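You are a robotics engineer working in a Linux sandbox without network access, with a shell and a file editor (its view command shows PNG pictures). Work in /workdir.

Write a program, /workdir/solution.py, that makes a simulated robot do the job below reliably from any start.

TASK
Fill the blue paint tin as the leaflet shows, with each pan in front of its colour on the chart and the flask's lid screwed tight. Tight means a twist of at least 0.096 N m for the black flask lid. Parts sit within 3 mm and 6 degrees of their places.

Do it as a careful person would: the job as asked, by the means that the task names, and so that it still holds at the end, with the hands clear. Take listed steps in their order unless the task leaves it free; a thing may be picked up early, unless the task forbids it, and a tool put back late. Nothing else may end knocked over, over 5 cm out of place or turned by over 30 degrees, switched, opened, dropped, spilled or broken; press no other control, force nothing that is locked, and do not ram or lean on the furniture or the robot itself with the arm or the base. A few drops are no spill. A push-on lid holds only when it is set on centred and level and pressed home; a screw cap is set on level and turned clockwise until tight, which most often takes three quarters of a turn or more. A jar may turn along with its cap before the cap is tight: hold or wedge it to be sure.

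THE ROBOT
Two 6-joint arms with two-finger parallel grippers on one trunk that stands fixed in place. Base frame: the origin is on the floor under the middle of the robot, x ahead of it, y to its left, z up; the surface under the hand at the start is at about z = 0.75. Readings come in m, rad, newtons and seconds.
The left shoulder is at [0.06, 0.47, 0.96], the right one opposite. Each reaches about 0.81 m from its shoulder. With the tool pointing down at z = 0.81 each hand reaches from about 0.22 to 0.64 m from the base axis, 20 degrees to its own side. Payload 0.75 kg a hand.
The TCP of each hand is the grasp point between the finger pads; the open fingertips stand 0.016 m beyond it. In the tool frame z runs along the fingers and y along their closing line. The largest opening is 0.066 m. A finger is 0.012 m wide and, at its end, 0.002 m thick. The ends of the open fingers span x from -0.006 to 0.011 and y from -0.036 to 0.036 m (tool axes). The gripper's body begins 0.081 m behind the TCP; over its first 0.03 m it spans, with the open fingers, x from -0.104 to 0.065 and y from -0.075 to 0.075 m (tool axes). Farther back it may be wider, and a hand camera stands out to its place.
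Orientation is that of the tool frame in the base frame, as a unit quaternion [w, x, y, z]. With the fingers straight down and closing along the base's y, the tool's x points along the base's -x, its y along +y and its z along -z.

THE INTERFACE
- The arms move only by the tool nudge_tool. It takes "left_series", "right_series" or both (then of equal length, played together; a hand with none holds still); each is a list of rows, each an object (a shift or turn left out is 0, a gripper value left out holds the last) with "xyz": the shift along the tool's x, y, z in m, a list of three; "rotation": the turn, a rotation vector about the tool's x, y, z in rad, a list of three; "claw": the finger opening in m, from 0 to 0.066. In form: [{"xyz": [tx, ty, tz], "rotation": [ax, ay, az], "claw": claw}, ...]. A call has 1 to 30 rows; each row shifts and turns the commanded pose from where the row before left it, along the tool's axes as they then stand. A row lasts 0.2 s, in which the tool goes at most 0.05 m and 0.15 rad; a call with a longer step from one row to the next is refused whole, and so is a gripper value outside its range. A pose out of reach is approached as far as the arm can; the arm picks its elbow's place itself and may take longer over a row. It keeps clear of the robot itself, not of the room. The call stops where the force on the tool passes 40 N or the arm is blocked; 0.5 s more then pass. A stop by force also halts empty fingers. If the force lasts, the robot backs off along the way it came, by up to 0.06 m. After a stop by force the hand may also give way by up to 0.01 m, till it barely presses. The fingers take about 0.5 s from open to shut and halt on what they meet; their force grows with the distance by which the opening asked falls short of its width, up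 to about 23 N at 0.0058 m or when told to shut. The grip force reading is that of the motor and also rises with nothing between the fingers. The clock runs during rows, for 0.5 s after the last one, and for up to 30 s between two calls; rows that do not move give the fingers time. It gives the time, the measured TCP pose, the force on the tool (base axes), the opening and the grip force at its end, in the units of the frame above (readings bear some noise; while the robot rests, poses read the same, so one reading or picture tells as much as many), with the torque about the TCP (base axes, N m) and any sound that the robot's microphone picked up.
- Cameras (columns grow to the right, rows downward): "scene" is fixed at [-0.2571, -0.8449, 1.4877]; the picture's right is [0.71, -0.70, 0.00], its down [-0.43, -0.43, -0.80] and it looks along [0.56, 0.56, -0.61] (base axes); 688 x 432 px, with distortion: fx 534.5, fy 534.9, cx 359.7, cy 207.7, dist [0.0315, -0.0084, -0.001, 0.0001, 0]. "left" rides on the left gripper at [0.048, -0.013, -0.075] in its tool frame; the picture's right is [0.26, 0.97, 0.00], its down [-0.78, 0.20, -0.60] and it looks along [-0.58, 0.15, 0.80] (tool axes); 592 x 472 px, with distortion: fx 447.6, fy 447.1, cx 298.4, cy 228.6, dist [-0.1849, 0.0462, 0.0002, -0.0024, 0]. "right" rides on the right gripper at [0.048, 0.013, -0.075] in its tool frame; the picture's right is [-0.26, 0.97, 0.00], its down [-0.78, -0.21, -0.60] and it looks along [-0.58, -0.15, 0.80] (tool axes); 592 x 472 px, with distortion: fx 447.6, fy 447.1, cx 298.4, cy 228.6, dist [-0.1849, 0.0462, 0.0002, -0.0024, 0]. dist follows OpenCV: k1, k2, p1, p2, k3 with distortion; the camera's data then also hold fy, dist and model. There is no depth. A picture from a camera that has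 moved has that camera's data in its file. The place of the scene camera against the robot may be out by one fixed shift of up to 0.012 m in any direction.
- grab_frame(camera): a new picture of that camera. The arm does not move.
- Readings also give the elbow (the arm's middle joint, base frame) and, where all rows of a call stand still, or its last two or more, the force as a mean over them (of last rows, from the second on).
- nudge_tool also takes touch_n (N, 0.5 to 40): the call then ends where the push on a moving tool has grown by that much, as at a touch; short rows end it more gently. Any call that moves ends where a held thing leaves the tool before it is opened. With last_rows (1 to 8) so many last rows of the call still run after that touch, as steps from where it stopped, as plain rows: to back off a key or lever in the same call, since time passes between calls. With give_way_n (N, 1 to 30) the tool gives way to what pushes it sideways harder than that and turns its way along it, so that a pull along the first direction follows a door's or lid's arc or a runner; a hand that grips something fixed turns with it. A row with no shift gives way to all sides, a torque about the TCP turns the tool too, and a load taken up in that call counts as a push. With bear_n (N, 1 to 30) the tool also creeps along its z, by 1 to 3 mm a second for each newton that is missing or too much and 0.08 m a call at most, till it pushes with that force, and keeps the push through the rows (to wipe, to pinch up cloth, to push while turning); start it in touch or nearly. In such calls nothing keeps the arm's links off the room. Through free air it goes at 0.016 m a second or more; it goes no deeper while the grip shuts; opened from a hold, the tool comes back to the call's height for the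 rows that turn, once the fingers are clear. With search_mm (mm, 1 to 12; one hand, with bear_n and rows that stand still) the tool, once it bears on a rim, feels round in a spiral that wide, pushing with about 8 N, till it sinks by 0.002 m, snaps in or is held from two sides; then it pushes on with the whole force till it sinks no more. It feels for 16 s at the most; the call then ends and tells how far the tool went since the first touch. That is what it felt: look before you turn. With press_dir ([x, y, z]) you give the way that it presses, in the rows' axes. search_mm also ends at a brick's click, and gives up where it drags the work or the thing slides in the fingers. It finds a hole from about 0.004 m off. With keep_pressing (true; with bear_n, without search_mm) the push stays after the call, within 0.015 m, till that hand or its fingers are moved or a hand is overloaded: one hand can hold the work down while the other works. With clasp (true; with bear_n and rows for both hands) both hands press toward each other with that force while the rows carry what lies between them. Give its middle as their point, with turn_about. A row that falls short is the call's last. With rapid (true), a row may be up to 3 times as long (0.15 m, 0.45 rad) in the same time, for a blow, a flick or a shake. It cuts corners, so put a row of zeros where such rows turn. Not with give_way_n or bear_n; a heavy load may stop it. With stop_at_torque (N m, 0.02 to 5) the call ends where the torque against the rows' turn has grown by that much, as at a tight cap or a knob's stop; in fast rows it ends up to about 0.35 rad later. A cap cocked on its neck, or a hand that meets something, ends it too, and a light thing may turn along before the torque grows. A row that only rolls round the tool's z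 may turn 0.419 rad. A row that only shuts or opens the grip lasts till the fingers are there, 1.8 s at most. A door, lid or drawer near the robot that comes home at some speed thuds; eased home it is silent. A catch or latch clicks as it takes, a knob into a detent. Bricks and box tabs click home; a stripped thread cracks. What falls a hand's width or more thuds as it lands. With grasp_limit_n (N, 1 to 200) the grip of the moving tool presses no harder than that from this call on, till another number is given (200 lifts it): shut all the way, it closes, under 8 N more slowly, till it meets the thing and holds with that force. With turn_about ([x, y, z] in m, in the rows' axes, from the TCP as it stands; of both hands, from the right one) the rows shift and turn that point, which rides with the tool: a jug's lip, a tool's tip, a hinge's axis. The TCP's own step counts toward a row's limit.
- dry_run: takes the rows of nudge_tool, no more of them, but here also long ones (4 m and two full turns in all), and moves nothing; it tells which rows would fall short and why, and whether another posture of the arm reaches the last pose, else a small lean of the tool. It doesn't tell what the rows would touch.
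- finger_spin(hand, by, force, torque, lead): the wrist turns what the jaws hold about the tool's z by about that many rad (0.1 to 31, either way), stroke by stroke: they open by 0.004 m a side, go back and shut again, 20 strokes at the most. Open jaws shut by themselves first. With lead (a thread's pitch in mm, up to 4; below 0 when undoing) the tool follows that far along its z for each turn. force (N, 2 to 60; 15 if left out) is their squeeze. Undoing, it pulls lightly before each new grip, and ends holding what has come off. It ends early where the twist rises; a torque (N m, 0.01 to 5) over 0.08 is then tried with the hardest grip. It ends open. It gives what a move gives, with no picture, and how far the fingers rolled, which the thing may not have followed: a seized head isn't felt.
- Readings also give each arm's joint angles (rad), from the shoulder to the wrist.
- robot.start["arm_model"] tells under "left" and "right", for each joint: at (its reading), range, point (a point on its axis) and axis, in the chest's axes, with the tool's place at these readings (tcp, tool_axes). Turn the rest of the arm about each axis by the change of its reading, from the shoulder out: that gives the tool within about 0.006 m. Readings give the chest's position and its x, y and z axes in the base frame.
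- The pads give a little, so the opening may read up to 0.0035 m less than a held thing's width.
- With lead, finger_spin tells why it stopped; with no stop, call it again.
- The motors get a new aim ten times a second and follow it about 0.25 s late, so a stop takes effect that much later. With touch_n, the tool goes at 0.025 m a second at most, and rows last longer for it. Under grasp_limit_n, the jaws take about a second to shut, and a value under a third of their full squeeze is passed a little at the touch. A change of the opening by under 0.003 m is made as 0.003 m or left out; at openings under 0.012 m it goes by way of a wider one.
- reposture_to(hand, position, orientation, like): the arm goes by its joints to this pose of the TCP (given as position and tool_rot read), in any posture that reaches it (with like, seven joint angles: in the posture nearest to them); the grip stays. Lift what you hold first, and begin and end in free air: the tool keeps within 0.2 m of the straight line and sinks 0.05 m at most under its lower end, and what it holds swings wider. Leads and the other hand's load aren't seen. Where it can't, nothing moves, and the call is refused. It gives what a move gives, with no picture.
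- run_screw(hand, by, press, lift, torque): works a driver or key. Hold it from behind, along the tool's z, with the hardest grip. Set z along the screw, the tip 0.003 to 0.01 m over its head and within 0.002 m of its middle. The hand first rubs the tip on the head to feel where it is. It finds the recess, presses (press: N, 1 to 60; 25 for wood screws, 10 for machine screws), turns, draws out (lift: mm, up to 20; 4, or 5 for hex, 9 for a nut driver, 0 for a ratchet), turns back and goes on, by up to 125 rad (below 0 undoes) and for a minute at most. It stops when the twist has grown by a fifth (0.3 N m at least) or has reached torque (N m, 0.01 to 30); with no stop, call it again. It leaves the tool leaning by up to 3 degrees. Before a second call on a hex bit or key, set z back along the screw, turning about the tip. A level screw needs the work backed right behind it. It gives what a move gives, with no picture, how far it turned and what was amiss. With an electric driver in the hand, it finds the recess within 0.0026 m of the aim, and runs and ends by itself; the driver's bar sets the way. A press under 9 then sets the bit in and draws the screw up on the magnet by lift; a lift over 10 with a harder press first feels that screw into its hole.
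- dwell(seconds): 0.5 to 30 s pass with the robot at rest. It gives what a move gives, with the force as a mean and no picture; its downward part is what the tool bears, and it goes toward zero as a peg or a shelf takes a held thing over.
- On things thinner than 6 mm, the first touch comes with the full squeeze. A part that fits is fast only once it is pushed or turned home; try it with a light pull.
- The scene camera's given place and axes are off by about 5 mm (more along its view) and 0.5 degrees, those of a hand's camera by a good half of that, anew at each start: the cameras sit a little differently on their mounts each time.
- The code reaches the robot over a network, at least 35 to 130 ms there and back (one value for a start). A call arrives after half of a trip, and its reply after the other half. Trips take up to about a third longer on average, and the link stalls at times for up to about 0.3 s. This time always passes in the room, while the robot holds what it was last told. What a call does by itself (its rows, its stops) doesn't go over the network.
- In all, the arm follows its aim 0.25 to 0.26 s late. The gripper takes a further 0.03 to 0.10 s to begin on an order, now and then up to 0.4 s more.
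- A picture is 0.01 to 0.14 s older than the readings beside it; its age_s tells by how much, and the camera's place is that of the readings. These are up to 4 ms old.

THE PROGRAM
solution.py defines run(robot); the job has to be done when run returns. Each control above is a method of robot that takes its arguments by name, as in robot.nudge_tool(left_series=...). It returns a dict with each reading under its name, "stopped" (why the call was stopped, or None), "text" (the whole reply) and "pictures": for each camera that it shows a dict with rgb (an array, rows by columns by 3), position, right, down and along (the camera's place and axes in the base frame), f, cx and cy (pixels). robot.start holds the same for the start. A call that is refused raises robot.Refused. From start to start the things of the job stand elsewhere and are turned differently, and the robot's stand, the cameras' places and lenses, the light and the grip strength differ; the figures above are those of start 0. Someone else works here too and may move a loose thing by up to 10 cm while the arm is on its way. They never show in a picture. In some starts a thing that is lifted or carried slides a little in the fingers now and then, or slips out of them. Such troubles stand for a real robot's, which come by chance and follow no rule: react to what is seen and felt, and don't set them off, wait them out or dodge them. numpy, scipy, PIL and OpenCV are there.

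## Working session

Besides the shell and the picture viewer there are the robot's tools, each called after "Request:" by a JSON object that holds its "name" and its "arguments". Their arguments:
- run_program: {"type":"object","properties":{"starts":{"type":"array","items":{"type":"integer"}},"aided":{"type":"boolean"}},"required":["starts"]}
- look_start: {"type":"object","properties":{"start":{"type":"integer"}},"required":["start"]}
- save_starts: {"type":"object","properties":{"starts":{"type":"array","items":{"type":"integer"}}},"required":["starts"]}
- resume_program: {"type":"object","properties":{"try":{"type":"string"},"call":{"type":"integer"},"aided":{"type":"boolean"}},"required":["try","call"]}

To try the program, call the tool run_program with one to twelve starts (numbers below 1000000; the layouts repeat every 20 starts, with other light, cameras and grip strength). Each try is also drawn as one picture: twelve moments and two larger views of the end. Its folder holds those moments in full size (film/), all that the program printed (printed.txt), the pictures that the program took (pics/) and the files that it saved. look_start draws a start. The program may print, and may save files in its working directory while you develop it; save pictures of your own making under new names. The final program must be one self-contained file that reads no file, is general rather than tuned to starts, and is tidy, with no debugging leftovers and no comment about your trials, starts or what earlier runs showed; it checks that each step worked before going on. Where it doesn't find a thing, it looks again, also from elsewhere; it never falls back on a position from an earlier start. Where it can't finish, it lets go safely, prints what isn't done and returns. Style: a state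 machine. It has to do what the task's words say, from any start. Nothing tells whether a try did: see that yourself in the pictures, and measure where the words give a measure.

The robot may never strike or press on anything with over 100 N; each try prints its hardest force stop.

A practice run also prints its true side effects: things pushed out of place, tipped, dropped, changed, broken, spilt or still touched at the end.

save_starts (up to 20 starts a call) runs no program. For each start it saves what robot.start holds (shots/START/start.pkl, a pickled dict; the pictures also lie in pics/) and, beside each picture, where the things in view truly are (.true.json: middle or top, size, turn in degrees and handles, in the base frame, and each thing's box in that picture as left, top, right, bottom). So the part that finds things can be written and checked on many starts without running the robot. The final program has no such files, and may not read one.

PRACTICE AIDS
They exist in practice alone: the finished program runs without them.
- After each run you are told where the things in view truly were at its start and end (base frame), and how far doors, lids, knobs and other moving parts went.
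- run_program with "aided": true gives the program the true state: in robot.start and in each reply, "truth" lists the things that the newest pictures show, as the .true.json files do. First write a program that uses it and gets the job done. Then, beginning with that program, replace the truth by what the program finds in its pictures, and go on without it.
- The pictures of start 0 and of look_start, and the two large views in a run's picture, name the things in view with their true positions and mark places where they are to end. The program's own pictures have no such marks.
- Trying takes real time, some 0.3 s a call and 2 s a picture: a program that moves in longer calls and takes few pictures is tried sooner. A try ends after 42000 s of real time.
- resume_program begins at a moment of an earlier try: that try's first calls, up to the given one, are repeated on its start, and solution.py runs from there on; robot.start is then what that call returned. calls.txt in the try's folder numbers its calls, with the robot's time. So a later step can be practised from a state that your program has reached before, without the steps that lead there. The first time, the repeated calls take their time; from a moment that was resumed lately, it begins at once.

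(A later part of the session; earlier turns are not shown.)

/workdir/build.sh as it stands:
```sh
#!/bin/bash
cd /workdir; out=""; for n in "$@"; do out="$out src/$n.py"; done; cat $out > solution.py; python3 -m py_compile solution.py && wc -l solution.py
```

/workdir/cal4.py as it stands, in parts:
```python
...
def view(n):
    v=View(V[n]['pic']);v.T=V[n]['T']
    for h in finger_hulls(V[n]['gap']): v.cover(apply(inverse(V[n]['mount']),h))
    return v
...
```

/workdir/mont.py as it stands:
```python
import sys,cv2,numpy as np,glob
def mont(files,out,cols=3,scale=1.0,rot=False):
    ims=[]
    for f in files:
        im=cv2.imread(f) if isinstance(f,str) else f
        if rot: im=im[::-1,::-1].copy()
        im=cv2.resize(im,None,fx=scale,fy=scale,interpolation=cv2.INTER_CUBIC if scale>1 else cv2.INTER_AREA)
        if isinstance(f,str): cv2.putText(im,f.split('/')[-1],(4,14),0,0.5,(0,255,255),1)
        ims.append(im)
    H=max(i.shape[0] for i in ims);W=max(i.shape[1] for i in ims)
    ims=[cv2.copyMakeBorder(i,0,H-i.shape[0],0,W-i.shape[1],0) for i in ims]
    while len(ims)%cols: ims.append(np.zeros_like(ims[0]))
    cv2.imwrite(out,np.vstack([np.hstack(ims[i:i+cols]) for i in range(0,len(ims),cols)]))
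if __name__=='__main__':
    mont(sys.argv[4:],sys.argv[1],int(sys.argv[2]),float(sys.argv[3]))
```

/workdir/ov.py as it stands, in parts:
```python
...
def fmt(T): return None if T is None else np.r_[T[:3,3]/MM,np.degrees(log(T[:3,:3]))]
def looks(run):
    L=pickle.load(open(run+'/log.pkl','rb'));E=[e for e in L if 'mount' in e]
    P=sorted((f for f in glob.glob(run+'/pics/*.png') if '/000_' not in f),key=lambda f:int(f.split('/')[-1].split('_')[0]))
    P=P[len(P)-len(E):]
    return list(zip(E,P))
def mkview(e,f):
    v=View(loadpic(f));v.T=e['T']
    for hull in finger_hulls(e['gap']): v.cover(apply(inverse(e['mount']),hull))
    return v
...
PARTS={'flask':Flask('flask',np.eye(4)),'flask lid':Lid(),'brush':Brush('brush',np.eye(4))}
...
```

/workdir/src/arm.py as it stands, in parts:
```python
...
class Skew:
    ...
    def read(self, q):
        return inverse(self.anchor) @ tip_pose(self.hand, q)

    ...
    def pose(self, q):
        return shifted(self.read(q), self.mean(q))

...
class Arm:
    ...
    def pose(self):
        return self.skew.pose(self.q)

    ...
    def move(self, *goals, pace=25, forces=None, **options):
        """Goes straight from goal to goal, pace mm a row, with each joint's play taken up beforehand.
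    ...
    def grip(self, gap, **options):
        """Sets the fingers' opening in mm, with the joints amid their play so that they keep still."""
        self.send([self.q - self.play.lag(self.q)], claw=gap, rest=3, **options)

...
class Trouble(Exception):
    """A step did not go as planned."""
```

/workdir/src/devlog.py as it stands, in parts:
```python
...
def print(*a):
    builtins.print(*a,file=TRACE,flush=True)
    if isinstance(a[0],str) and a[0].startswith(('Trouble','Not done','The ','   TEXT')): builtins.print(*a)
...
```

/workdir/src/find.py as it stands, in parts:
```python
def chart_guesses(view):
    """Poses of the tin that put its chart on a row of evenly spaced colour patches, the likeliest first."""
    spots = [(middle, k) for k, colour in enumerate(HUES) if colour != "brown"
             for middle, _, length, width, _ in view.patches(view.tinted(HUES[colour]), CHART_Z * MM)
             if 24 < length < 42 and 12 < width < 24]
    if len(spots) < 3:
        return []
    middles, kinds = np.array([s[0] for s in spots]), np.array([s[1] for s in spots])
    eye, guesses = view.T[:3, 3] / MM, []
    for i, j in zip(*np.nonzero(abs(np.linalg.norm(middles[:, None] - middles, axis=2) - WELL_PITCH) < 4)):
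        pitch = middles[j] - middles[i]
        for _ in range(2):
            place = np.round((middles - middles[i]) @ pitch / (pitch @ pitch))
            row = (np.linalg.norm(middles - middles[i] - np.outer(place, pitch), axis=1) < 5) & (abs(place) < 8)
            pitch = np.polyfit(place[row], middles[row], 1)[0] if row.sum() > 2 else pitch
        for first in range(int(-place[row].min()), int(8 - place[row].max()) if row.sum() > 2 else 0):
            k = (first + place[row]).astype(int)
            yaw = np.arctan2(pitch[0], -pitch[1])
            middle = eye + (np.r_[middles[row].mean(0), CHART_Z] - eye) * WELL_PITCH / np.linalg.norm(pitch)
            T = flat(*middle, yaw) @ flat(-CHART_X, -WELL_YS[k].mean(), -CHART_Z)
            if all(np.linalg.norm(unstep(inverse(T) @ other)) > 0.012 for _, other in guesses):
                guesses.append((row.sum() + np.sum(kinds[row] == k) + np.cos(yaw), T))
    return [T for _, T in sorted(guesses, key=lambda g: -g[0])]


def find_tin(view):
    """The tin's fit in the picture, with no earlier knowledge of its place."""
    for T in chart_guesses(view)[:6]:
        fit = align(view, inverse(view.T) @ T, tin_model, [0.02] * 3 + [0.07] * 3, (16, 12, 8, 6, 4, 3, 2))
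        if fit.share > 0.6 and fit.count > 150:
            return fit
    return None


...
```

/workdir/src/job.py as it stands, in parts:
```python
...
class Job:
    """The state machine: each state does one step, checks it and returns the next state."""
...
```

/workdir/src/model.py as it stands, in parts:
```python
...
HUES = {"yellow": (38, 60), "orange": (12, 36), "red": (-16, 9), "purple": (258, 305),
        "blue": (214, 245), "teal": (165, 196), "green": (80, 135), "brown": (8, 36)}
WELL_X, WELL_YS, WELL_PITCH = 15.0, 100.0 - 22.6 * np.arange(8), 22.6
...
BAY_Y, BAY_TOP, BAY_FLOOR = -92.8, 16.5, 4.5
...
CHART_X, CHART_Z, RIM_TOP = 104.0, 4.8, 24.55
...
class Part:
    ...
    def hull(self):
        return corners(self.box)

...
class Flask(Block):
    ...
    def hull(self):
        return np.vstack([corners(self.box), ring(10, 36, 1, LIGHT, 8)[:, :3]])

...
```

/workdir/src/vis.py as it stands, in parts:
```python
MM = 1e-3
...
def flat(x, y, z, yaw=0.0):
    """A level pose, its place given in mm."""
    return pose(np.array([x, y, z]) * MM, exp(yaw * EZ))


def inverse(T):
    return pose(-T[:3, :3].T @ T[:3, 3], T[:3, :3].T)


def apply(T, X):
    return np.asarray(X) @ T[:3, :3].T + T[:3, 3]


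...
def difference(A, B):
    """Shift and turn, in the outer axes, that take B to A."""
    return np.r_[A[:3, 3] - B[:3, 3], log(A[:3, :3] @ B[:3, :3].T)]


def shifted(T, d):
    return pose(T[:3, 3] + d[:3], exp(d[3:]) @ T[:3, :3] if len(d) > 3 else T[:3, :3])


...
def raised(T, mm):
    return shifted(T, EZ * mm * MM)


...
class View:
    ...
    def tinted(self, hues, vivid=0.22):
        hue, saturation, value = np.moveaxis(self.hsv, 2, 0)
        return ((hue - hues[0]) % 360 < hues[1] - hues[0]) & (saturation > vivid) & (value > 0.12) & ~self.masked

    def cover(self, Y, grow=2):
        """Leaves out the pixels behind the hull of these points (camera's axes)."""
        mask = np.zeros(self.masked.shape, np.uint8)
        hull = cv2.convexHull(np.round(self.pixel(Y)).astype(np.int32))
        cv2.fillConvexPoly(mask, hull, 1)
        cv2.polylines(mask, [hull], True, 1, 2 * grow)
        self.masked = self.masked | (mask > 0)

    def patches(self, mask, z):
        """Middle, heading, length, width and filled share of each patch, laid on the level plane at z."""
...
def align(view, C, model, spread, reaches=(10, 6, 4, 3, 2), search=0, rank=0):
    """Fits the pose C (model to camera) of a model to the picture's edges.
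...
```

View /workdir/v/c.png

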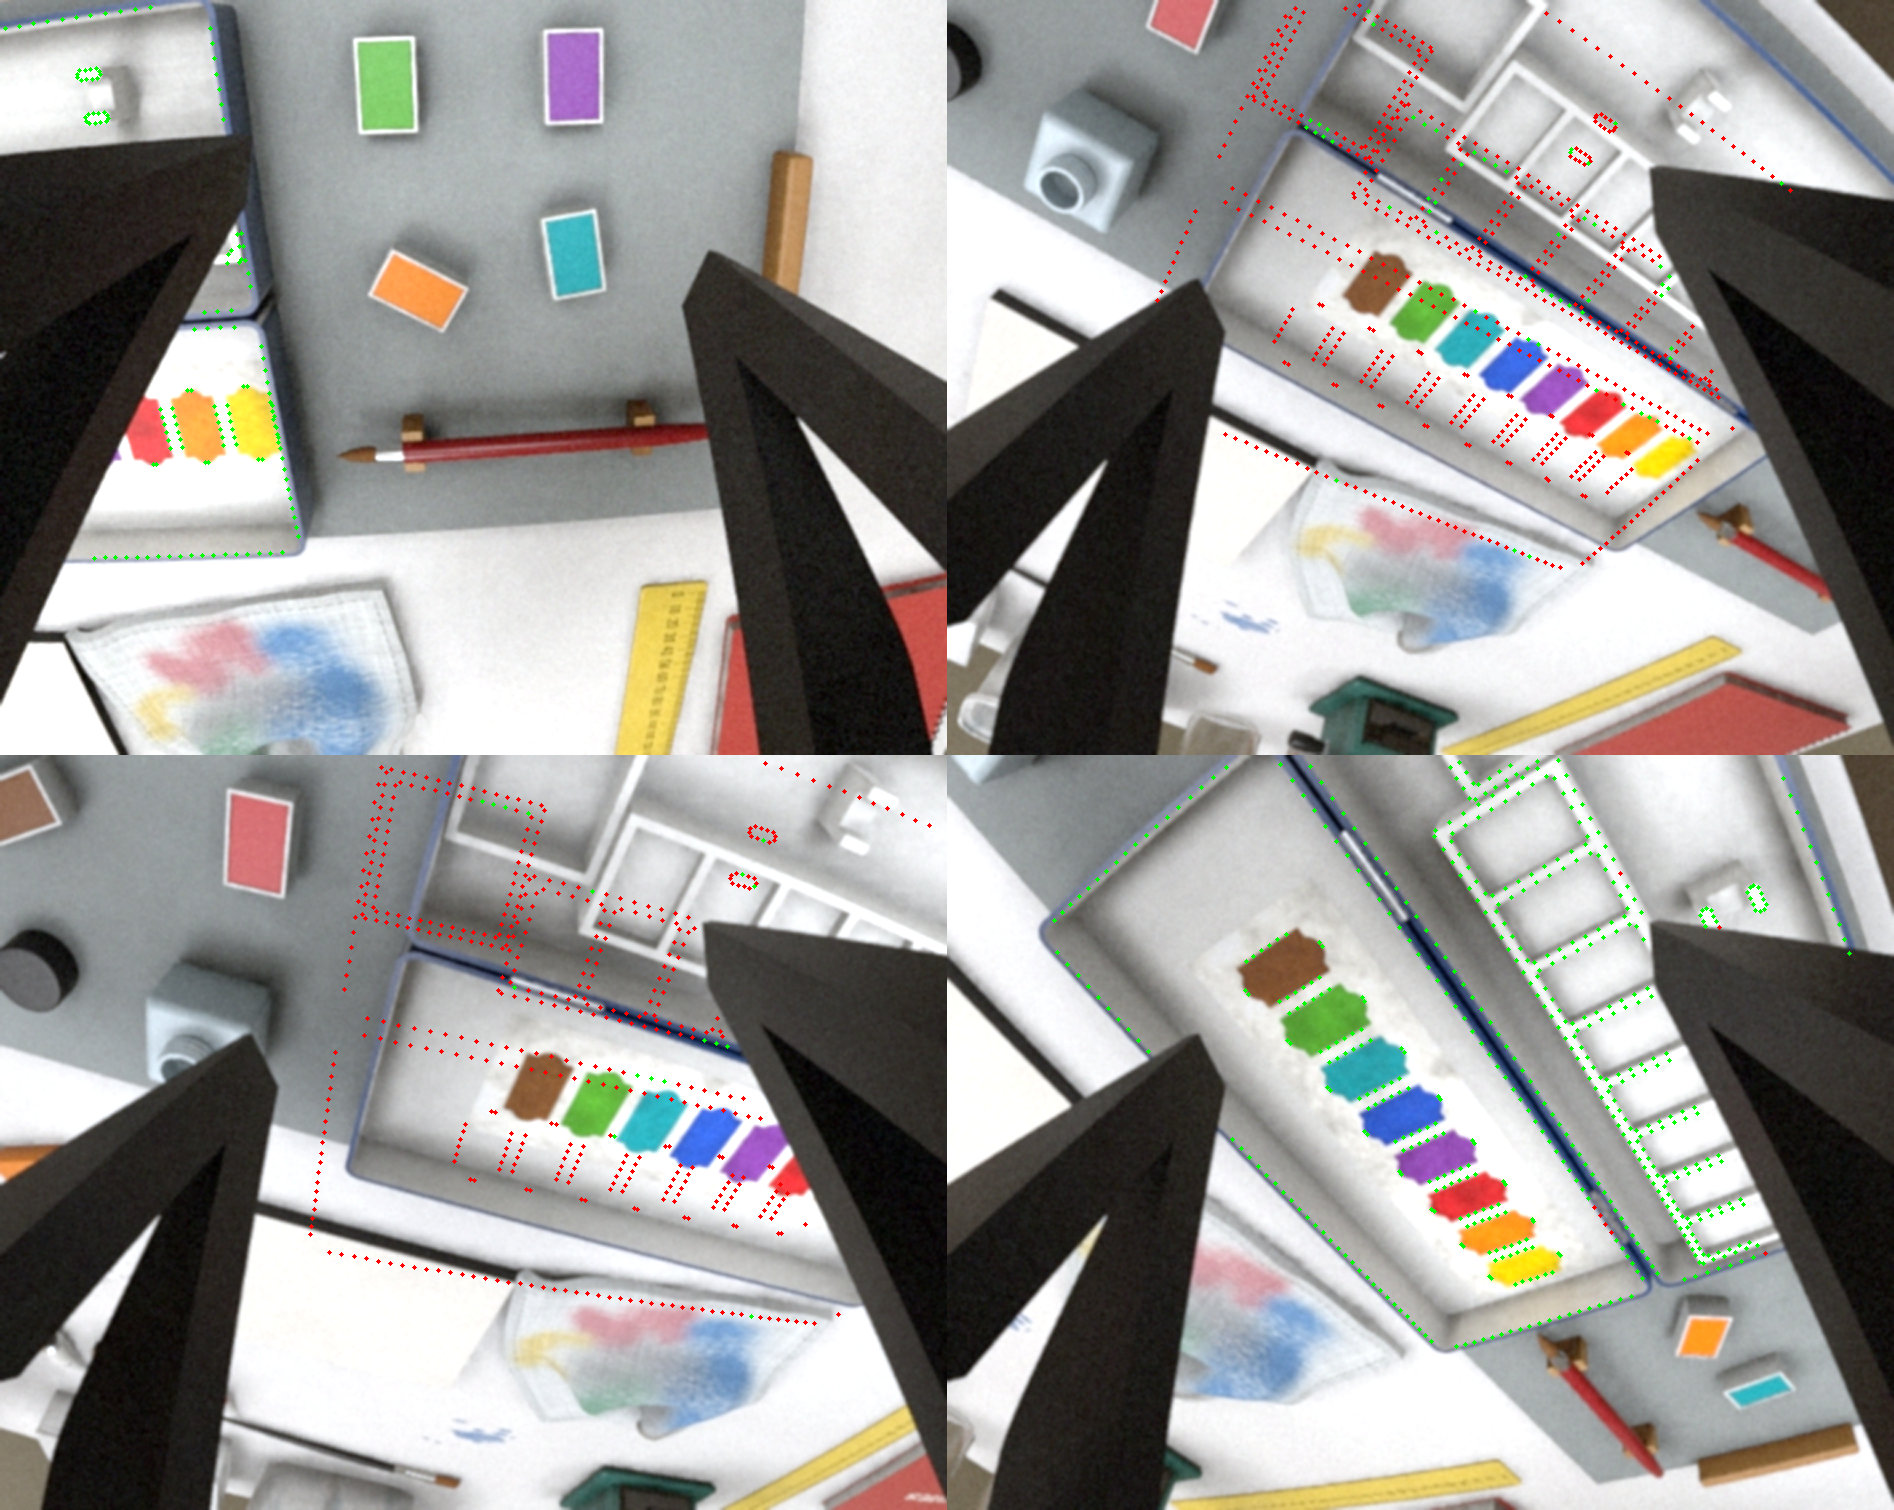

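```bash
cd /workdir && cat > t26.py <<'E'
from ov import *
LK=looks('runs/024_start29')
for k in (4,5,6):
    v=mkview(*LK[k-1])
    print(k,[(c,np.round(m),round(l),round(w)) for c in HUES if c!='brown' for m,_,l,w,_ in v.patches(v.tinted(HUES[c]),CHART_Z*MM) if 18<l<50 and 9<w<30])
    for T in chart_guesses(v)[:6]:
        fit = align(v, inverse(v.T) @ T, tin_model, [0.02] * 3 + [0.07] * 3, (16, 12, 8, 6, 4, 3, 2))
        print('   ',fmt(T),round(fit.share,2),fit.count,fmt(v.T@fit.C))
E
python3 t26.py
```

```text
4 [('yellow', array([214.,   6.]), 36, 19), ('yellow', array([ 81., 118.]), 32, 21), ('orange', array([376.,  -7.]), 18, 13), ('orange', array([100., 183.]), 29, 29), ('orange', array([79., 94.]), 32, 20), ('orange', array([ 68., -44.]), 30, 17), ('orange', array([-110.,   54.]), 32, 16), ('red', array([77., 71.]), 31, 19), ('purple', array([75., 47.]), 30, 18), ('blue', array([73., 24.]), 31, 18), ('teal', array([375.,  84.]), 20, 11), ('teal', array([348.,  91.]), 26, 21), ('teal', array([72.,  1.]), 30, 18), ('green', array([ 70., -21.]), 30, 18)]
    [-34.2  20.7   5.8   0.    0.   -4.6] 0.6 307 [-32.   20.9   9.2   2.8   5.8  -3. ]
    [176.5  45.5   5.8   0.    0.  175.4] 0.24 192 [178.4  46.1   2.    2.9  -0.5 175.8]
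5 [('yellow', array([216.,   1.]), 37, 19), ('orange', array([ 153., -239.]), 40, 16), ('orange', array([ 74., -46.]), 29, 17), ('orange', array([  11., -224.]), 20, 16), ('red', array([  10., -149.]), 27, 17), ('purple', array([84., 45.]), 27, 18), ('blue', array([80., 22.]), 31, 19), ('teal', array([349., 131.]), 28, 10), ('teal', array([78., -1.]), 30, 18), ('green', array([ 76., -23.]), 30, 18)]
    [-25.7  22.7   3.5   0.    0.   -6.5] 0.58 226 [-25.8  20.2  11.    3.2   6.   -3.9]
    [183.2  18.1   3.5   0.    0.  173.5] 0.21 157 [181.4  21.   -4.4   6.8   0.4 175. ]
    [-33.4 -44.7   3.5   0.    0.   -6.5] 0.26 125 [-32.2 -44.9   1.1   2.3   2.6  -5. ]
    [-30.8 -22.2   3.5   0.    0.   -6.5] 0.29 128 [-30.8 -22.9   3.4   2.4   3.   -4.8]
    [-28.2   0.3   3.5   0.    0.   -6.5] 0.42 181 [-27.5  -2.4  10.2   3.2   6.1  -4. ]
    [178.  -26.8   3.5   0.    0.  173.5] 0.2 152 [182.1 -22.2  -4.8   3.3  -2.6 175. ]
6 [('yellow', array([104., 101.]), 34, 19), ('orange', array([111., 259.]), 34, 12), ('orange', array([118., 167.]), 35, 22), ('orange', array([ 54., 181.]), 31, 18), ('orange', array([104.,  78.]), 34, 19), ('orange', array([104., -58.]), 33, 18), ('orange', array([-75., -11.]), 41, 12), ('red', array([228.,  52.]), 39, 26), ('red', array([104.,  55.]), 34, 18), ('purple', array([104.,  32.]), 33, 17), ('blue', array([104.,  10.]), 34, 18), ('teal', array([ 43., 238.]), 29, 18), ('teal', array([104., -13.]), 33, 18), ('green', array([104., -35.]), 34, 18)]
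    [-0.2  0.1  0.5  0.   0.  -0.1] 0.99 576 [-0.  0.  0.  0.  0.  0.]
    [207.8  41.6   0.5   0.    0.  179.9] 0.35 236 [207.9  41.8  -0.    0.1   0.1 179.9]
```

```bash
cd /workdir && cat > t27.py <<'E'
from ov import *
import glob,collections,time,re
rng=np.random.default_rng(0)
def variant(view,passes,thr):
    for T in chart_guesses(view)[:6]:
        C=inverse(view.T)@T
        for _ in range(passes):
            fit=align(view,C,tin_model,[0.02]*3+[0.07]*3,(16,12,8,6,4,3,2));C=fit.C
            if fit.share<0.3 or fit.share>0.9: break
        if fit.share>thr and fit.count>150: return fit
N=collections.Counter();SH=[]
for run in sorted(glob.glob('runs/02[34]_start*')):
    LK=looks(run);first={}
    for e,f in LK[:8]:
        if e['anchored']: first.setdefault(e['h'],(e,f))
    for h,(e,f) in first.items():
        for rep in range(3):
            v=mkview(e,f);true=v.T.copy();tip=v.T@inverse(e['mount'])
            w=rng.normal(size=3);w*=np.radians(rng.uniform(4,10))/np.linalg.norm(w)
            v.T=shifted(tip,np.r_[rng.normal(size=3)*0.008,w])@e['mount']
            for name,a in (('old',(1,0.6)),('new',(3,0.7))):
                fit=variant(v,*a)
                d=None if fit is None else difference(inverse(fit.C),true)
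                key='none' if fit is None else 'ok' if np.linalg.norm(d[:3])<0.004 else 'BAD'
                N[name,h,key]+=1
                if name=='new' and fit is not None: SH.append(fit.share)
                if name=='new' and key!='ok': print(run,h,key,np.degrees(w),fit and (fit.share,d*1000),len(chart_guesses(v)))
print(sorted(N.items()));print(np.percentile(SH,[0,2,10,50])*100)
E
python3 t27.py
```

```text
runs/023_start16 right none [ 4.5 -8.3 -1.6] None 0
runs/023_start19 left BAD [-7.   3.4  3.2] (1.0, array([ 9.3,  0.3,  1.9, -0.7, 27.6, -0.3])) 10
runs/023_start19 left BAD [-6.4 -6.7  2.4] (1.0, array([ -5.8,  -0.5,  -1.4,   1.3, -17.4,   0.7])) 10
runs/023_start22 right none [-1.5 -6.  -4.1] None 0
runs/023_start24 right none [-6.9 -5.  -0.1] None 6
runs/024_start22 right none [ 5.3 -4.3  7. ] None 0
runs/024_start27 right none [ 3.9 -7.8  2.1] None 0
runs/024_start31 right none [ 8.7 -3.1 -3.2] None 0
runs/024_start31 right none [ 3.3 -3.  -2.9] None 0
[(('new', 'left', 'BAD'), 2), (('new', 'left', 'ok'), 58), (('new', 'right', 'none'), 7), (('new', 'right', 'ok'), 53), (('old', 'left', 'BAD'), 2), (('old', 'left', 'ok'), 58), (('old', 'right', 'BAD'), 1), (('old', 'right', 'none'), 9), (('old', 'right', 'ok'), 50)]
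[96.1 96.3 97.7 98.6]
```

```bash
cd /workdir && python3 - <<'E'
def sub(f,old,new):
    s=open(f).read();assert s.count(old)==1,(f,old,s.count(old));open(f,'w').write(s.replace(old,new))
sub('src/find.py','if 24 < length < 42 and 12 < width < 24]','if 20 < length < 50 and 11 < width < 30]')
sub('src/find.py','- WELL_PITCH) < 4)):','- WELL_PITCH - 1) < 7)):')
sub('src/find.py','''        fit = align(view, inverse(view.T) @ T, tin_model, [0.02] * 3 + [0.07] * 3, (16, 12, 8, 6, 4, 3, 2))
        if fit.share > 0.6 and fit.count > 150:
            return fit
''','''        C = inverse(view.T) @ T
        for _ in range(3):
            fit = align(view, C, tin_model, [0.02] * 3 + [0.07] * 3, (16, 12, 8, 6, 4, 3, 2))
            C = fit.C
            if not 0.3 < fit.share < 0.9:
                break
        if fit.share > 0.7 and fit.count > 150:
            return fit
''')
E
python3 t27.py
```

```text
runs/023_start19 left BAD [-7.   3.4  3.2] (1.0, array([ 9.3,  0.3,  1.9, -0.7, 27.6, -0.3])) 12
runs/023_start19 left BAD [-6.4 -6.7  2.4] (1.0, array([ -5.8,  -0.5,  -1.4,   1.3, -17.4,   0.7])) 12
runs/023_start24 right none [-6.9 -5.  -0.1] None 6
runs/024_start22 right none [ 5.3 -4.3  7. ] None 6
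runs/024_start31 right none [ 8.7 -3.1 -3.2] None 8
[(('new', 'left', 'BAD'), 2), (('new', 'left', 'ok'), 58), (('new', 'right', 'none'), 3), (('new', 'right', 'ok'), 57), (('old', 'left', 'BAD'), 2), (('old', 'left', 'ok'), 58), (('old', 'right', 'BAD'), 3), (('old', 'right', 'none'), 4), (('old', 'right', 'ok'), 53)]
[96.1 96.3 97.7 98.6]
```

```bash
cd /workdir && cat > t28.py <<'E'
from ov import *
import glob
S=[];F=[]
for run in sorted(glob.glob('runs/024_start*')):
    LK=looks(run)
    for e,f in LK[:5]:
        if not e['anchored']: continue
        v=mkview(e,f)
        for dy in (-22.6,22.6):
            C=inverse(v.T)@flat(0,dy,0)
            for _ in range(3):
                fit=align(v,C,tin_model,[0.02]*3+[0.07]*3,(16,12,8,6,4,3,2));C=fit.C
            if abs(fmt(v.T@C)[1])>10 and fit.count>150: S.append(fit.share)
    e,f=LK[-1];v=mkview(e,f)
    for c,y in zip(HUES,WELL_YS): v.cover(apply(inverse(v.T)@PARTS[c+' pan'].home,PARTS[c+' pan'].hull()),3)
    for p,T in ((PARTS['flask'],flat(0,BAY_Y,BAY_FLOOR)),(PARTS['flask lid'],PARTS['flask lid'].home),(PARTS['brush'],flat(-25,29.85,24.5))): v.cover(apply(inverse(v.T)@T,p.hull()),3)
    fit=find_tin(v);F.append(fit and (round(fit.share,2),fit.count,fmt(v.T@fit.C)[:3].round().tolist()))
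print('shifted',np.percentile(S,[0,50,90,100])*100,len(S));print(F)
E
python3 t28.py
```

```text
shifted [60.5 77.4 85.4 86.2] 71
[(0.95, 306, [-0.0, -0.0, 0.0]), (0.95, 344, [0.0, 0.0, -0.0]), (0.96, 342, [0.0, -0.0, -0.0]), (0.97, 359, [-0.0, -0.0, -0.0]), (0.97, 345, [0.0, -0.0, -0.0]), (0.94, 332, [0.0, -0.0, -0.0]), (0.96, 320, [-0.0, 0.0, 0.0]), (0.98, 358, [0.0, 0.0, -0.0]), (0.94, 336, [0.0, -0.0, -0.0]), (0.95, 342, [-0.0, -0.0, 0.0]), (0.93, 337, [0.0, 0.0, -0.0]), (0.95, 356, [0.0, -0.0, -0.0])]
```

```bash
cd /workdir && python3 - <<'E'
def sub(f,old,new):
    s=open(f).read();assert s.count(old)==1,(f,old,s.count(old));open(f,'w').write(s.replace(old,new))
sub('src/find.py','''            if not 0.3 < fit.share < 0.9:
                break
        if fit.share > 0.7 and fit.count > 150:
            return fit
''','''            if fit.share > 0.9 and fit.count > 150:
                return fit
            if fit.share < 0.3:
                break
''')
sub('src/find.py','''    """The tin's fit in the picture, with no earlier knowledge of its place."""''','''    """The tin's fit in the picture, with no earlier knowledge of its place.

    Nearly all of the outline has to match, since much of it also does when it is shifted by one well.
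    """''')
E
cat > src/exp11.py <<'E'


_insert=Job.insert;_search=Job.search;DROPPED=set();RNG=np.random.default_rng(5)
def insert(self):
    arm,part,plan=self.arm,self.part,self.plan
    if isinstance(part,Pan) and part.name not in DROPPED and part.colour in('yellow','red','blue','green'):
        DROPPED.add(part.name);rng=np.random.default_rng(int(abs(arm.reply['t'])*10))
        T=flat(WELL_X+rng.uniform(-7,7),part.home[1,3]/MM-rng.uniform(2,12),25,rng.uniform(-0.1,0.1))
        arm.move(raised(T,12)@inverse(self.held),T@inverse(self.held),pace=8);print('Trouble: TEST DROP',part.name,fmt(arm.pose()@self.held))
        arm.grip(arm.gap+8);arm.move(raised(arm.pose(),25));arm.grip(0)
        raise Trouble('dropped')
    return _insert(self)
Job.insert=insert
_choose=Job.choose
def choose(self):
    r=_choose(self)
    return self.finish if isinstance(self.part,Brush) else r
Job.choose=choose
E
./build.sh kin vis model arm find plan job devlog exp11
```

```text
1755 solution.py
```

Request:
{"name": "run_program", "arguments": {"starts": [0,2,7,9]}}

```text
start 0: the program ran to its end; ended at 429 s after 246 calls; force stops 0; side effects: none; picture: runs/026_start0/film.png
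truly, at the start (base frame, m): yellow paint pan middle [0.34, -0.23, 0.762], turned -65.0 degrees; orange paint pan middle [0.393, 0.165, 0.762], turned -97.0 degrees; red paint pan middle [0.393, -0.165, 0.762], turned -87.0 degrees; purple paint pan middle [0.333, 0.225, 0.762], turned -90.0 degrees; blue paint pan middle [0.333, -0.165, 0.762], turned -94.0 degrees; teal paint pan middle [0.393, 0.225, 0.762], turned -82.0 degrees; green paint pan middle [0.333, 0.165, 0.762], turned -92.0 degrees; brown paint pan middle [0.393, -0.225, 0.762], turned -84.0 degrees; red travel brush middle [0.467, 0.208, 0.77], turned -33.0 degrees; square water flask middle [0.467, -0.175, 0.774], turned -90.0 degrees; black flask lid middle [0.448, -0.236, 0.763], turned -95.0 degrees; blue paint tin middle [0.352, 0.0, 0.769], turned -90.0 degrees; paint parts board middle [0.405, 0.0, 0.761], turned -90.0 degrees; paint tin lid middle [0.456, 0.0, 0.762], turned to 180.0 degrees (shut 0.0, open 180.0); eraser middle [0.6, -0.275, 0.756], turned -65.0 degrees; watercolour block middle [0.64, -0.115, 0.754], turned -90.0 degrees
truly, at the end (base frame, m): blue paint pan middle [0.367, 0.012, 0.779], turned -91.0 degrees; teal paint pan middle [0.366, -0.011, 0.779], turned -91.0 degrees; green paint pan middle [0.366, -0.034, 0.779], turned -91.0 degrees; brown paint pan middle [0.366, -0.057, 0.779], turned -91.0 degrees; square water flask middle [0.467, -0.175, 0.774], turned -90.0 degrees; black flask lid middle [0.448, -0.236, 0.763], turned -95.0 degrees; paint tin leaflet middle [0.406, -0.578, 0.883], turned -92.0 degrees
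truly, parts that move: paint tin lid turns from 0 (shut) to 180 (open) degrees: 180 at the start, 180 to 180 on the way, 180 at the end
Trouble: TEST DROP yellow pan [15.8 91.5 25.5  0.2 -0.2  4.6]
Trouble: dropped
Trouble: TEST DROP red pan [19.7 47.  26.1  0.2 -0.1  3.3]
Trouble: dropped
Trouble: TEST DROP blue pan [17.7  3.2 24.5  0.  -0.1 -0.2]
Trouble: dropped
Trouble: TEST DROP green pan [ 11.3 -43.7  22.1   0.2   0.1   5.4]
Trouble: dropped
Not done: the brush.
Not done: the flask.
Not done: the flask lid.

start 2: the program ran to its end; ended at 467 s after 259 calls; force stops 0; side effects: none; picture: runs/026_start2/film.png
truly, at the start (base frame, m): yellow paint pan middle [0.383, -0.175, 0.762], turned -85.0 degrees; orange paint pan middle [0.443, 0.215, 0.762], turned -97.0 degrees; red paint pan middle [0.443, -0.115, 0.762], turned -87.0 degrees; purple paint pan middle [0.383, 0.275, 0.762], turned -90.0 degrees; blue paint pan middle [0.383, -0.115, 0.762], turned -94.0 degrees; teal paint pan middle [0.443, 0.275, 0.762], turned -82.0 degrees; green paint pan middle [0.368, 0.197, 0.762], turned 58.0 degrees; brown paint pan middle [0.443, -0.175, 0.762], turned -84.0 degrees; red travel brush middle [0.517, 0.258, 0.77], turned -32.0 degrees; square water flask middle [0.517, -0.125, 0.774], turned -90.0 degrees; black flask lid middle [0.517, -0.195, 0.763], turned -90.0 degrees; blue paint tin middle [0.402, 0.05, 0.769], turned -90.0 degrees; paint parts board middle [0.455, 0.05, 0.761], turned -90.0 degrees; paint tin lid middle [0.506, 0.05, 0.762], turned to 180.0 degrees (shut 0.0, open 180.0); paint rag middle [0.683, 0.122, 0.759], its own corners [[0.762, 0.178, 0.754], [0.776, 0.094, 0.753], [0.624, 0.027, 0.753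], [0.599, 0.191, 0.754]], 80% lying open
truly, at the end (base frame, m): yellow paint pan middle [0.416, 0.151, 0.779], turned -91.0 degrees; orange paint pan middle [0.417, 0.128, 0.779], turned 90.0 degrees; red paint pan middle [0.416, 0.106, 0.779], turned -91.0 degrees; purple paint pan middle [0.416, 0.083, 0.779], turned -90.0 degrees; blue paint pan middle [0.416, 0.06, 0.779], turned -90.0 degrees; teal paint pan middle [0.415, 0.037, 0.779], turned -91.0 degrees; green paint pan middle [0.415, 0.015, 0.779], turned -90.0 degrees; brown paint pan middle [0.415, -0.008, 0.779], turned -90.0 degrees; red travel brush middle [0.517, 0.258, 0.77], turned -34.0 degrees; square water flask middle [0.517, -0.125, 0.774], turned -90.0 degrees; black flask lid middle [0.517, -0.195, 0.763], turned -90.0 degrees; paint tin leaflet middle [0.473, -0.512, 0.883], turned -93.0 degrees
truly, parts that move: paint tin lid turns from 0 (shut) to 180 (open) degrees: 180 at the start, 180 to 180 on the way, 180 at the end
Trouble: TEST DROP yellow pan [10.9 96.1 21.8  0.4  0.6  1.9]
Trouble: dropped
Trouble: the orange pan is not where it was
Trouble: TEST DROP red pan [13.3 52.4 26.9  0.4 -0.3 -4.4]
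Trouble: dropped
Trouble: TEST DROP blue pan [12.4  6.  23.   0.   0.2  0.8]
Trouble: dropped
Trouble: TEST DROP green pan [ 19.5 -41.4  23.5   0.2   0.1  -5.4]
Trouble: dropped
Not done: the brush.
Not done: the flask.
Not done: the flask lid.

start 7: the program ran to its end; ended at 439 s after 267 calls; force stops 0; side effects: none; picture: runs/026_start7/film.png
truly, at the start (base frame, m): yellow paint pan middle [0.336, -0.141, 0.762], turned 139.0 degrees; orange paint pan middle [0.393, 0.265, 0.762], turned -97.0 degrees; red paint pan middle [0.393, -0.065, 0.762], turned -87.0 degrees; purple paint pan middle [0.333, 0.325, 0.762], turned -90.0 degrees; blue paint pan middle [0.333, -0.065, 0.762], turned -94.0 degrees; teal paint pan middle [0.393, 0.325, 0.762], turned -82.0 degrees; green paint pan middle [0.325, 0.257, 0.762], turned -43.0 degrees; brown paint pan middle [0.393, -0.125, 0.762], turned -84.0 degrees; red travel brush middle [0.467, 0.308, 0.77], turned -33.0 degrees; square water flask middle [0.467, -0.075, 0.774], turned -90.0 degrees; black flask lid middle [0.478, -0.132, 0.763], turned -12.0 degrees; blue paint tin middle [0.352, 0.1, 0.769], turned -90.0 degrees; paint parts board middle [0.405, 0.1, 0.761], turned -90.0 degrees; paint tin lid middle [0.456, 0.1, 0.762], turned to 180.0 degrees (shut 0.0, open 180.0); paint rag middle [0.633, 0.172, 0.759], its own corners [[0.712, 0.228, 0.754], [0.726, 0.144, 0.753], [0.574, 0.077, 0.753], [0.549, 0.241, 0.754]], 80% lying open
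truly, at the end (base frame, m): blue paint pan middle [0.366, 0.111, 0.779], turned -90.0 degrees; teal paint pan middle [0.366, 0.088, 0.779], turned -91.0 degrees; green paint pan middle [0.366, 0.066, 0.779], turned -90.0 degrees; brown paint pan middle [0.366, 0.043, 0.779], turned -90.0 degrees; red travel brush middle [0.467, 0.308, 0.77], turned -35.0 degrees; square water flask middle [0.467, -0.075, 0.774], turned -90.0 degrees; black flask lid middle [0.478, -0.132, 0.763], turned -12.0 degrees; paint tin leaflet middle [0.435, -0.487, 0.883], turned -86.0 degrees
truly, parts that move: paint tin lid turns from 0 (shut) to 180 (open) degrees: 180 at the start, 180 to 180 on the way, 180 at the end
Trouble: TEST DROP yellow pan [11.  94.8 25.2  0.  -0.1  3.3]
Trouble: dropped
Trouble: the yellow pan does not go in
Trouble: TEST DROP red pan [ 5.9 50.9 24.5  0.2  0.3 -4.4]
Trouble: dropped
Trouble: TEST DROP blue pan [15.8  0.8 23.   0.4  0.5 -5.5]
Trouble: dropped
Trouble: TEST DROP green pan [ 18.1 -40.4  22.4   0.3   0.1  -0.7]
Trouble: dropped
Not done: the brush.
Not done: the flask.
Not done: the flask lid.

start 9: the program ran to its end; ended at 382 s after 226 calls; force stops 0; side effects: none; picture: runs/026_start9/film.png
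truly, at the start (base frame, m): yellow paint pan middle [0.283, -0.125, 0.762], turned -85.0 degrees; orange paint pan middle [0.353, 0.27, 0.762], turned -32.0 degrees; red paint pan middle [0.343, -0.065, 0.762], turned -87.0 degrees; purple paint pan middle [0.283, 0.325, 0.762], turned -90.0 degrees; blue paint pan middle [0.283, -0.065, 0.762], turned -94.0 degrees; teal paint pan middle [0.343, 0.325, 0.762], turned -82.0 degrees; green paint pan middle [0.283, 0.265, 0.762], turned -92.0 degrees; brown paint pan middle [0.352, -0.144, 0.762], turned -150.0 degrees; red travel brush middle [0.417, 0.308, 0.77], turned -33.0 degrees; square water flask middle [0.417, -0.075, 0.774], turned -90.0 degrees; black flask lid middle [0.417, -0.145, 0.763], turned -90.0 degrees; eraser middle [0.55, -0.175, 0.756], turned -65.0 degrees; paint tin lid middle [0.406, 0.1, 0.762], turned to 180.0 degrees (shut 0.0, open 180.0); blue paint tin middle [0.302, 0.1, 0.769], turned -90.0 degrees; paint parts board middle [0.355, 0.1, 0.761], turned -90.0 degrees; watercolour block middle [0.59, -0.015, 0.754], turned -90.0 degrees
truly, at the end (base frame, m): yellow paint pan middle [0.316, 0.201, 0.779], turned -90.0 degrees; orange paint pan middle [0.316, 0.179, 0.779], turned -90.0 degrees; red paint pan middle [0.316, 0.156, 0.779], turned -90.0 degrees; purple paint pan middle [0.316, 0.134, 0.779], turned -90.0 degrees; blue paint pan middle [0.315, 0.111, 0.779], turned -90.0 degrees; teal paint pan middle [0.316, 0.088, 0.779], turned -90.0 degrees; green paint pan middle [0.315, 0.066, 0.779], turned -90.0 degrees; brown paint pan middle [0.315, 0.043, 0.779], turned -90.0 degrees; red travel brush middle [0.417, 0.308, 0.77], turned -34.0 degrees; square water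 flask middle [0.417, -0.075, 0.774], turned -90.0 degrees; black flask lid middle [0.417, -0.145, 0.763], turned -90.0 degrees; paint tin leaflet middle [0.395, -0.456, 0.883], turned -81.0 degrees
truly, parts that move: paint tin lid turns from 0 (shut) to 180 (open) degrees: 180 at the start, 180 to 180 on the way, 180 at the end
Trouble: TEST DROP yellow pan [12.  93.5 23.8  0.2  0.3 -4.1]
Trouble: dropped
Trouble: TEST DROP red pan [12.6 50.7 24.3  0.3  0.1  3.3]
Trouble: dropped
Trouble: TEST DROP blue pan [11.9  4.4 23.7  0.   0.2  0.3]
Trouble: dropped
Trouble: TEST DROP green pan [ 12.5 -38.3  23.9   0.1   0.3  -5.4]
Trouble: dropped
Not done: the brush.
Not done: the flask.
Not done: the flask lid.
```

```bash
cd /workdir && for r in 0 2 7 9; do grep -A5 "TEST DROP" runs/026_start$r/trace.txt | grep -c seen; grep -A12 "TEST DROP" runs/026_start$r/trace.txt | grep -A4 "^PICK" | grep "fit" | cut -c1-90; done; grep -A62 "TEST DROP yellow" runs/026_start7/trace.txt | cut -c1-110 | sed -n 7,64p; cat src/kin.py; awk 'length>120 {print FILENAME": "FNR": "length}' src/{kin,vis,model,arm,find,plan,job}.py; python3 -m pyflakes --version
```

```text
4
     fit yellow pan 0.0 None
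     fit yellow pan 1.0 [ 14.9  94.   21.  -23.7  -0.7   0.3]
     fit red pan 1.0 [19.8 47.9 22.3 -0.  -0.1 -0.6]
     fit red pan 1.0 [19.8 47.9 22.4 -0.  -0.1 -0.6]
     fit blue pan 1.0 [17.9  1.7 22.   0.1 -0.  -1. ]
     fit blue pan 1.0 [17.9  1.7 22.1  0.2 -0.  -1. ]
     fit green pan 1.0 [ 11.9 -43.8  21.6  -0.4  -0.3   6.4]
     fit green pan 1.0 [ 11.9 -43.9  21.8  -0.7  -0.4   6.4]
4
     fit yellow pan 1.0 [10.7 96.2 23.2 -0.4  0.1  1.9]
     fit yellow pan 1.0 [10.7 96.1 23.1 -0.7  0.1  1.9]
     fit red pan 0.0 None
     fit red pan 1.0 [ 14.9  51.6  19.8 -18.3  -0.7   0.7]
     fit blue pan 1.0 [12.3  4.9 22.   0.2 -0.1  1. ]
     fit blue pan 1.0 [12.3  5.  22.1  0.4 -0.1  1. ]
     fit green pan 1.0 [ 20.5 -41.2  21.4  -0.6  -0.1  -5.5]
     fit green pan 1.0 [ 20.4 -41.3  21.5  -0.8  -0.   -5.5]
4
     fit yellow pan 0.78 [12.6 99.9 20.1 -0.1  0.5  7.2]
     fit yellow pan 1.0 [ 10.5 100.2  20.8  -0.2  11.6   1.5]
     fit red pan 1.0 [ 6.3 50.  22.2 -0.1 -0.1 -3.7]
     fit red pan 1.0 [ 6.3 50.  22.2 -0.1 -0.2 -3.7]
     fit blue pan 1.0 [16.7  1.1 21.9  0.1 -0.1 -6.4]
     fit blue pan 1.0 [16.7  1.1 22.   0.2 -0.2 -6.4]
     fit green pan 1.0 [ 18.4 -40.5  21.9   0.2   0.   -0.8]
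     fit green pan 1.0 [ 18.4 -40.4  22.    0.4   0.2  -0.8]
4
     fit yellow pan 1.0 [11.5 94.1 23.5 -0.6  0.2 -4.1]
     fit yellow pan 1.0 [11.4 94.  23.4 -0.9  0.3 -4.1]
     fit red pan 1.0 [12.5 50.2 22.9 -0.2 -0.   3.9]
     fit red pan 1.0 [12.6 50.2 22.8 -0.4 -0.1  3.9]
     fit blue pan 1.0 [12.1  4.3 22.6  0.   0.   0.4]
     fit blue pan 1.0 [12.1  4.3 22.6  0.1  0.1  0.3]
     fit green pan 1.0 [ 12.1 -38.3  22.5  -0.1  -0.   -3.7]
     fit green pan 1.0 [ 12.1 -38.3  22.6  -0.    0.1  -3.7]
PLAN yellow pan left cost 1.7 tilt 15 final
PICK yellow pan
   look 15 left True [-0.   0.1 -0.1 -0.1  0.2  1.8] t 96.6
     fit yellow pan 0.78 [12.6 99.9 20.1 -0.1  0.5  7.2]
     fit yellow pan 1.0 [ 10.5 100.2  20.8  -0.2  11.6   1.5]
     seen [('blue pan', [-20, -172, -2])]
     move 10 [ 0.3  0.7 -0.2 -0.4  1.6 -2.6] q3 1.99
   look 16 left True [-0.2  0.   0.3  0.2 -0.3 -0.2] t 99.8
     fit yellow pan 0.0 None
     fit yellow pan 1.0 [ 10.7 100.   20.3  -0.2  11.2   1.7]
     move 10 [ 0.4  0.8 -0.1 -0.2  1.   2.5] q3 1.99
     gap 29.6 held [ 0.  -0.7  0.2  0.1  0.  -0. ]
CARRY yellow pan
   look 17 left True [ 0.6  0.  -0.3  0.6 -1.3  4. ] t 105.4
     fit yellow pan 0.0 None
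     fit yellow pan 0.0 None
INSERT yellow pan
     move 8 [-0.4  0.1 -1.4 -0.2  2.7 -3.3] q3 2.09
   look 18 left True [-0.  -0.1  0.3 -0.1 -0.6 -1.3] t 107.0
     fit yellow pan 0.0 None
     fit yellow pan 0.0 None
     move 2 [-0.4 -0.   0.7  1.1  3.6 -0.8] q3 2.09
     move 1.5 [ 1.  -1.3  4.  -7.3 -3.4  6.3] q3 2.09
   look 19 left True [-0.2  0.   0.   0.2  0.5  0.5] t 112.3
     fit yellow pan 0.0 None
     fit yellow pan 0.0 None
     move 8 [-0.2  0.4  0.5  4.3 -0.3 -3.3] q3 2.09
   look 20 left True [ 0.1  0.1 -0.  -0.1  0.2 -0.1] t 113.7
     fit yellow pan 0.0 None
     fit yellow pan 0.0 None
     move 2 [-0.1 -0.2  0.8 -4.   2.   2.7] q3 2.09
     move 1.5 [ 1.4 -1.9  4.1 -5.6 -5.5  1.1] q3 2.09
   look 21 left True [-0.1  0.  -0.   0.1  0.1 -0.2] t 119.4
     fit yellow pan 0.0 None
     fit yellow pan 0.0 None
     move 8 [ 0.4  0.7 -0.7  4.7  1.8  4.9] q3 2.08
   look 22 left True [ 0.   0.1  0.  -0.  -0.1 -0.3] t 120.8
     fit yellow pan 0.0 None
     fit yellow pan 0.0 None
     move 2 [ 1.6 -0.8  2.8 -7.1 -7.4  3.1] q3 2.09
     move 2 [  2.1  -1.5   4.1  -6.5 -10.    3.5] q3 2.09
     move 1.5 [  1.   -1.4   4.2 -10.1  -5.6   6.3] q3 2.09
   look 23 left True [ 0.1 -0.  -0.   0.1 -0.1  0.1] t 128.6
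     fit yellow pan 0.0 None
     fit yellow pan 0.0 None
     move 8 [-1.1 -0.5  0.2 -2.   3.3 -2.8] q3 2.09
   look 24 left True [-0.2  0.1 -0.1  0.2  0.3  0.3] t 130.2
     fit yellow pan 0.0 None
     fit yellow pan 0.0 None
     move 2 [-0.  -0.5  1.5 -1.6 -1.  -0.3] q3 2.09
     move 2 [ 0.2 -0.7  1.9 -2.4  0.9  1. ] q3 2.09
     move 1.5 [  1.   -2.2   4.2 -10.   -5.   -2.7] q3 2.09
   look 25 left True [-0.1 -0.1  0.   0.  -0.1  0.6] t 137.6
     fit yellow pan 0.0 None
     fit yellow pan 0.0 None
     move 8 [-0.3 -1.   0.4 -5.2  1.6 10.3] q3 2.08
   look 26 left True [ 0.1  0.1  0.  -0.  -0.  -0.1] t 139.1
from collections import namedtuple
from itertools import islice

import numpy as np
import cv2
from scipy.linalg import block_diag
from scipy.optimize import linear_sum_assignment
from scipy.spatial.transform import Rotation

HANDS = ("left", "right")
SIGN = {"left": -1.0, "right": 1.0}
SHOULDER = {"left": np.array([0.06, 0.47, 0.96]), "right": np.array([0.06, -0.47, 0.96])}
UPPER = np.array([0.05955, 0.0, 0.3])
FOREARM, HAND = 0.3, 0.1997
Q_LOW = np.array([-3.05, -1.81, 0.035, -3.05, -1.83, -3.05])
Q_HIGH = np.array([3.05, 1.22, 3.10, 3.05, 2.19, 3.05])
EX, EY, EZ = np.eye(3)
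DOWN = np.diag([-1.0, 1.0, -1.0])


def exp(v):
    return cv2.Rodrigues(np.asarray(v, float).reshape(3, 1))[0]


def log(R):
    return Rotation.from_matrix(R).as_rotvec()


def wrap(a, period=2 * np.pi):
    return (a + period / 2) % period - period / 2


def chain(hand, q):
    """TCP position, tool axes, and each joint's point and axis."""
    s = SIGN[hand]
    R, p = np.eye(3), SHOULDER[hand]
    points, axes = [], []
    links = (0 * EZ, UPPER, 0 * EZ, FOREARM * EZ, 0 * EZ, HAND * EZ)
    for angle, axis, link in zip(q, (s * EZ, EY, EY, s * EZ, EY, s * EZ), links):
        points.append(p)
        axes.append(R @ axis)
        R = R @ exp(axis * angle)
        p = p + R @ link
    return p, R, np.array(points), np.array(axes)


def fk(hand, q):
    return chain(hand, q)[:2]


def jacobian(hand, q):
    p, _, points, axes = chain(hand, q)
    return np.vstack([np.cross(axes, p - points).T, axes.T])


def gravity(hand, q):
    """Roughly the torque, in N m, that the arm's weight puts on each joint."""
    _, R, points, axes = chain(hand, q)
    masses = ((0.7, points[1:3].mean(0), 2), (0.6, points[2:5:2].mean(0), 3), (0.9, points[4] + 0.09 * R[:, 2], 6))
    return sum(-9.81 * kg * np.cross(axes, at - points)[:, 2] * (np.arange(6) < joints) for kg, at, joints in masses)


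def ik(hand, p, R):
    """Elbow-up joint angles for a TCP pose, or None if it is out of reach."""
    s = SIGN[hand]
    w = p - HAND * R[:, 2] - SHOULDER[hand]
    upper, bend = np.hypot(UPPER[0], UPPER[2]), np.arctan2(UPPER[0], UPPER[2])
    c = (w @ w - upper ** 2 - FOREARM ** 2) / (2 * upper * FOREARM)
    if abs(c) > 1:
        return None
    elbow = np.arccos(c)
    q1 = s * np.arctan2(w[1], w[0])
    lean = np.arctan2(np.hypot(w[0], w[1]), w[2])
    q2 = lean - np.arctan2(FOREARM * np.sin(elbow), upper + FOREARM * c) - bend
    q3 = elbow + bend
    M = (exp(s * q1 * EZ) @ exp((q2 + q3) * EY)).T @ R
    q5 = np.arccos(np.clip(M[2, 2], -1, 1))
    return np.array([q1, q2, q3, s * np.arctan2(M[1, 2], M[0, 2]), q5, s * np.arctan2(M[2, 1], -M[2, 0])])


def read_joints(hand, reply):
    """Joint angles, sharpened by the finer readings of the TCP and the elbow."""
    q = np.delete(np.array(reply[hand + "_joint angles"], float), 2)
    p, R, points, axes = chain(hand, q)
    J = jacobian(hand, q)
    Je = np.cross(axes, points[2] - points).T * [1, 1, 0, 0, 0, 0]
    w, x, y, z = reply[hand + "_tool_rot"]
    turn = log(Rotation.from_quat([x, y, z, w]).as_matrix() @ R.T)
    A = np.vstack([np.eye(6) / 6e-4, J[:3] / 1e-4, J[3:] / 7e-4, Je / 1e-4])
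    b = np.r_[np.zeros(6), (reply[hand + "_position"] - p) / 1e-4, turn / 7e-4,
              (reply[hand + "_elbow"] - points[2]) / 1e-4]
    return q + np.linalg.lstsq(A, b, rcond=None)[0]


def facing(yaw=0.0, tilt=0.0):
    """Tool axes pointing down, turned by yaw, the fingers leaning away from the camera by tilt."""
    return exp(yaw * EZ) @ exp(-tilt * EY) @ DOWN
src/model.py: 38: 128
src/model.py: 103: 124
src/arm.py: 271: 121
src/plan.py: 33: 122
src/plan.py: 58: 127
python3.13: No module named pyflakes
```

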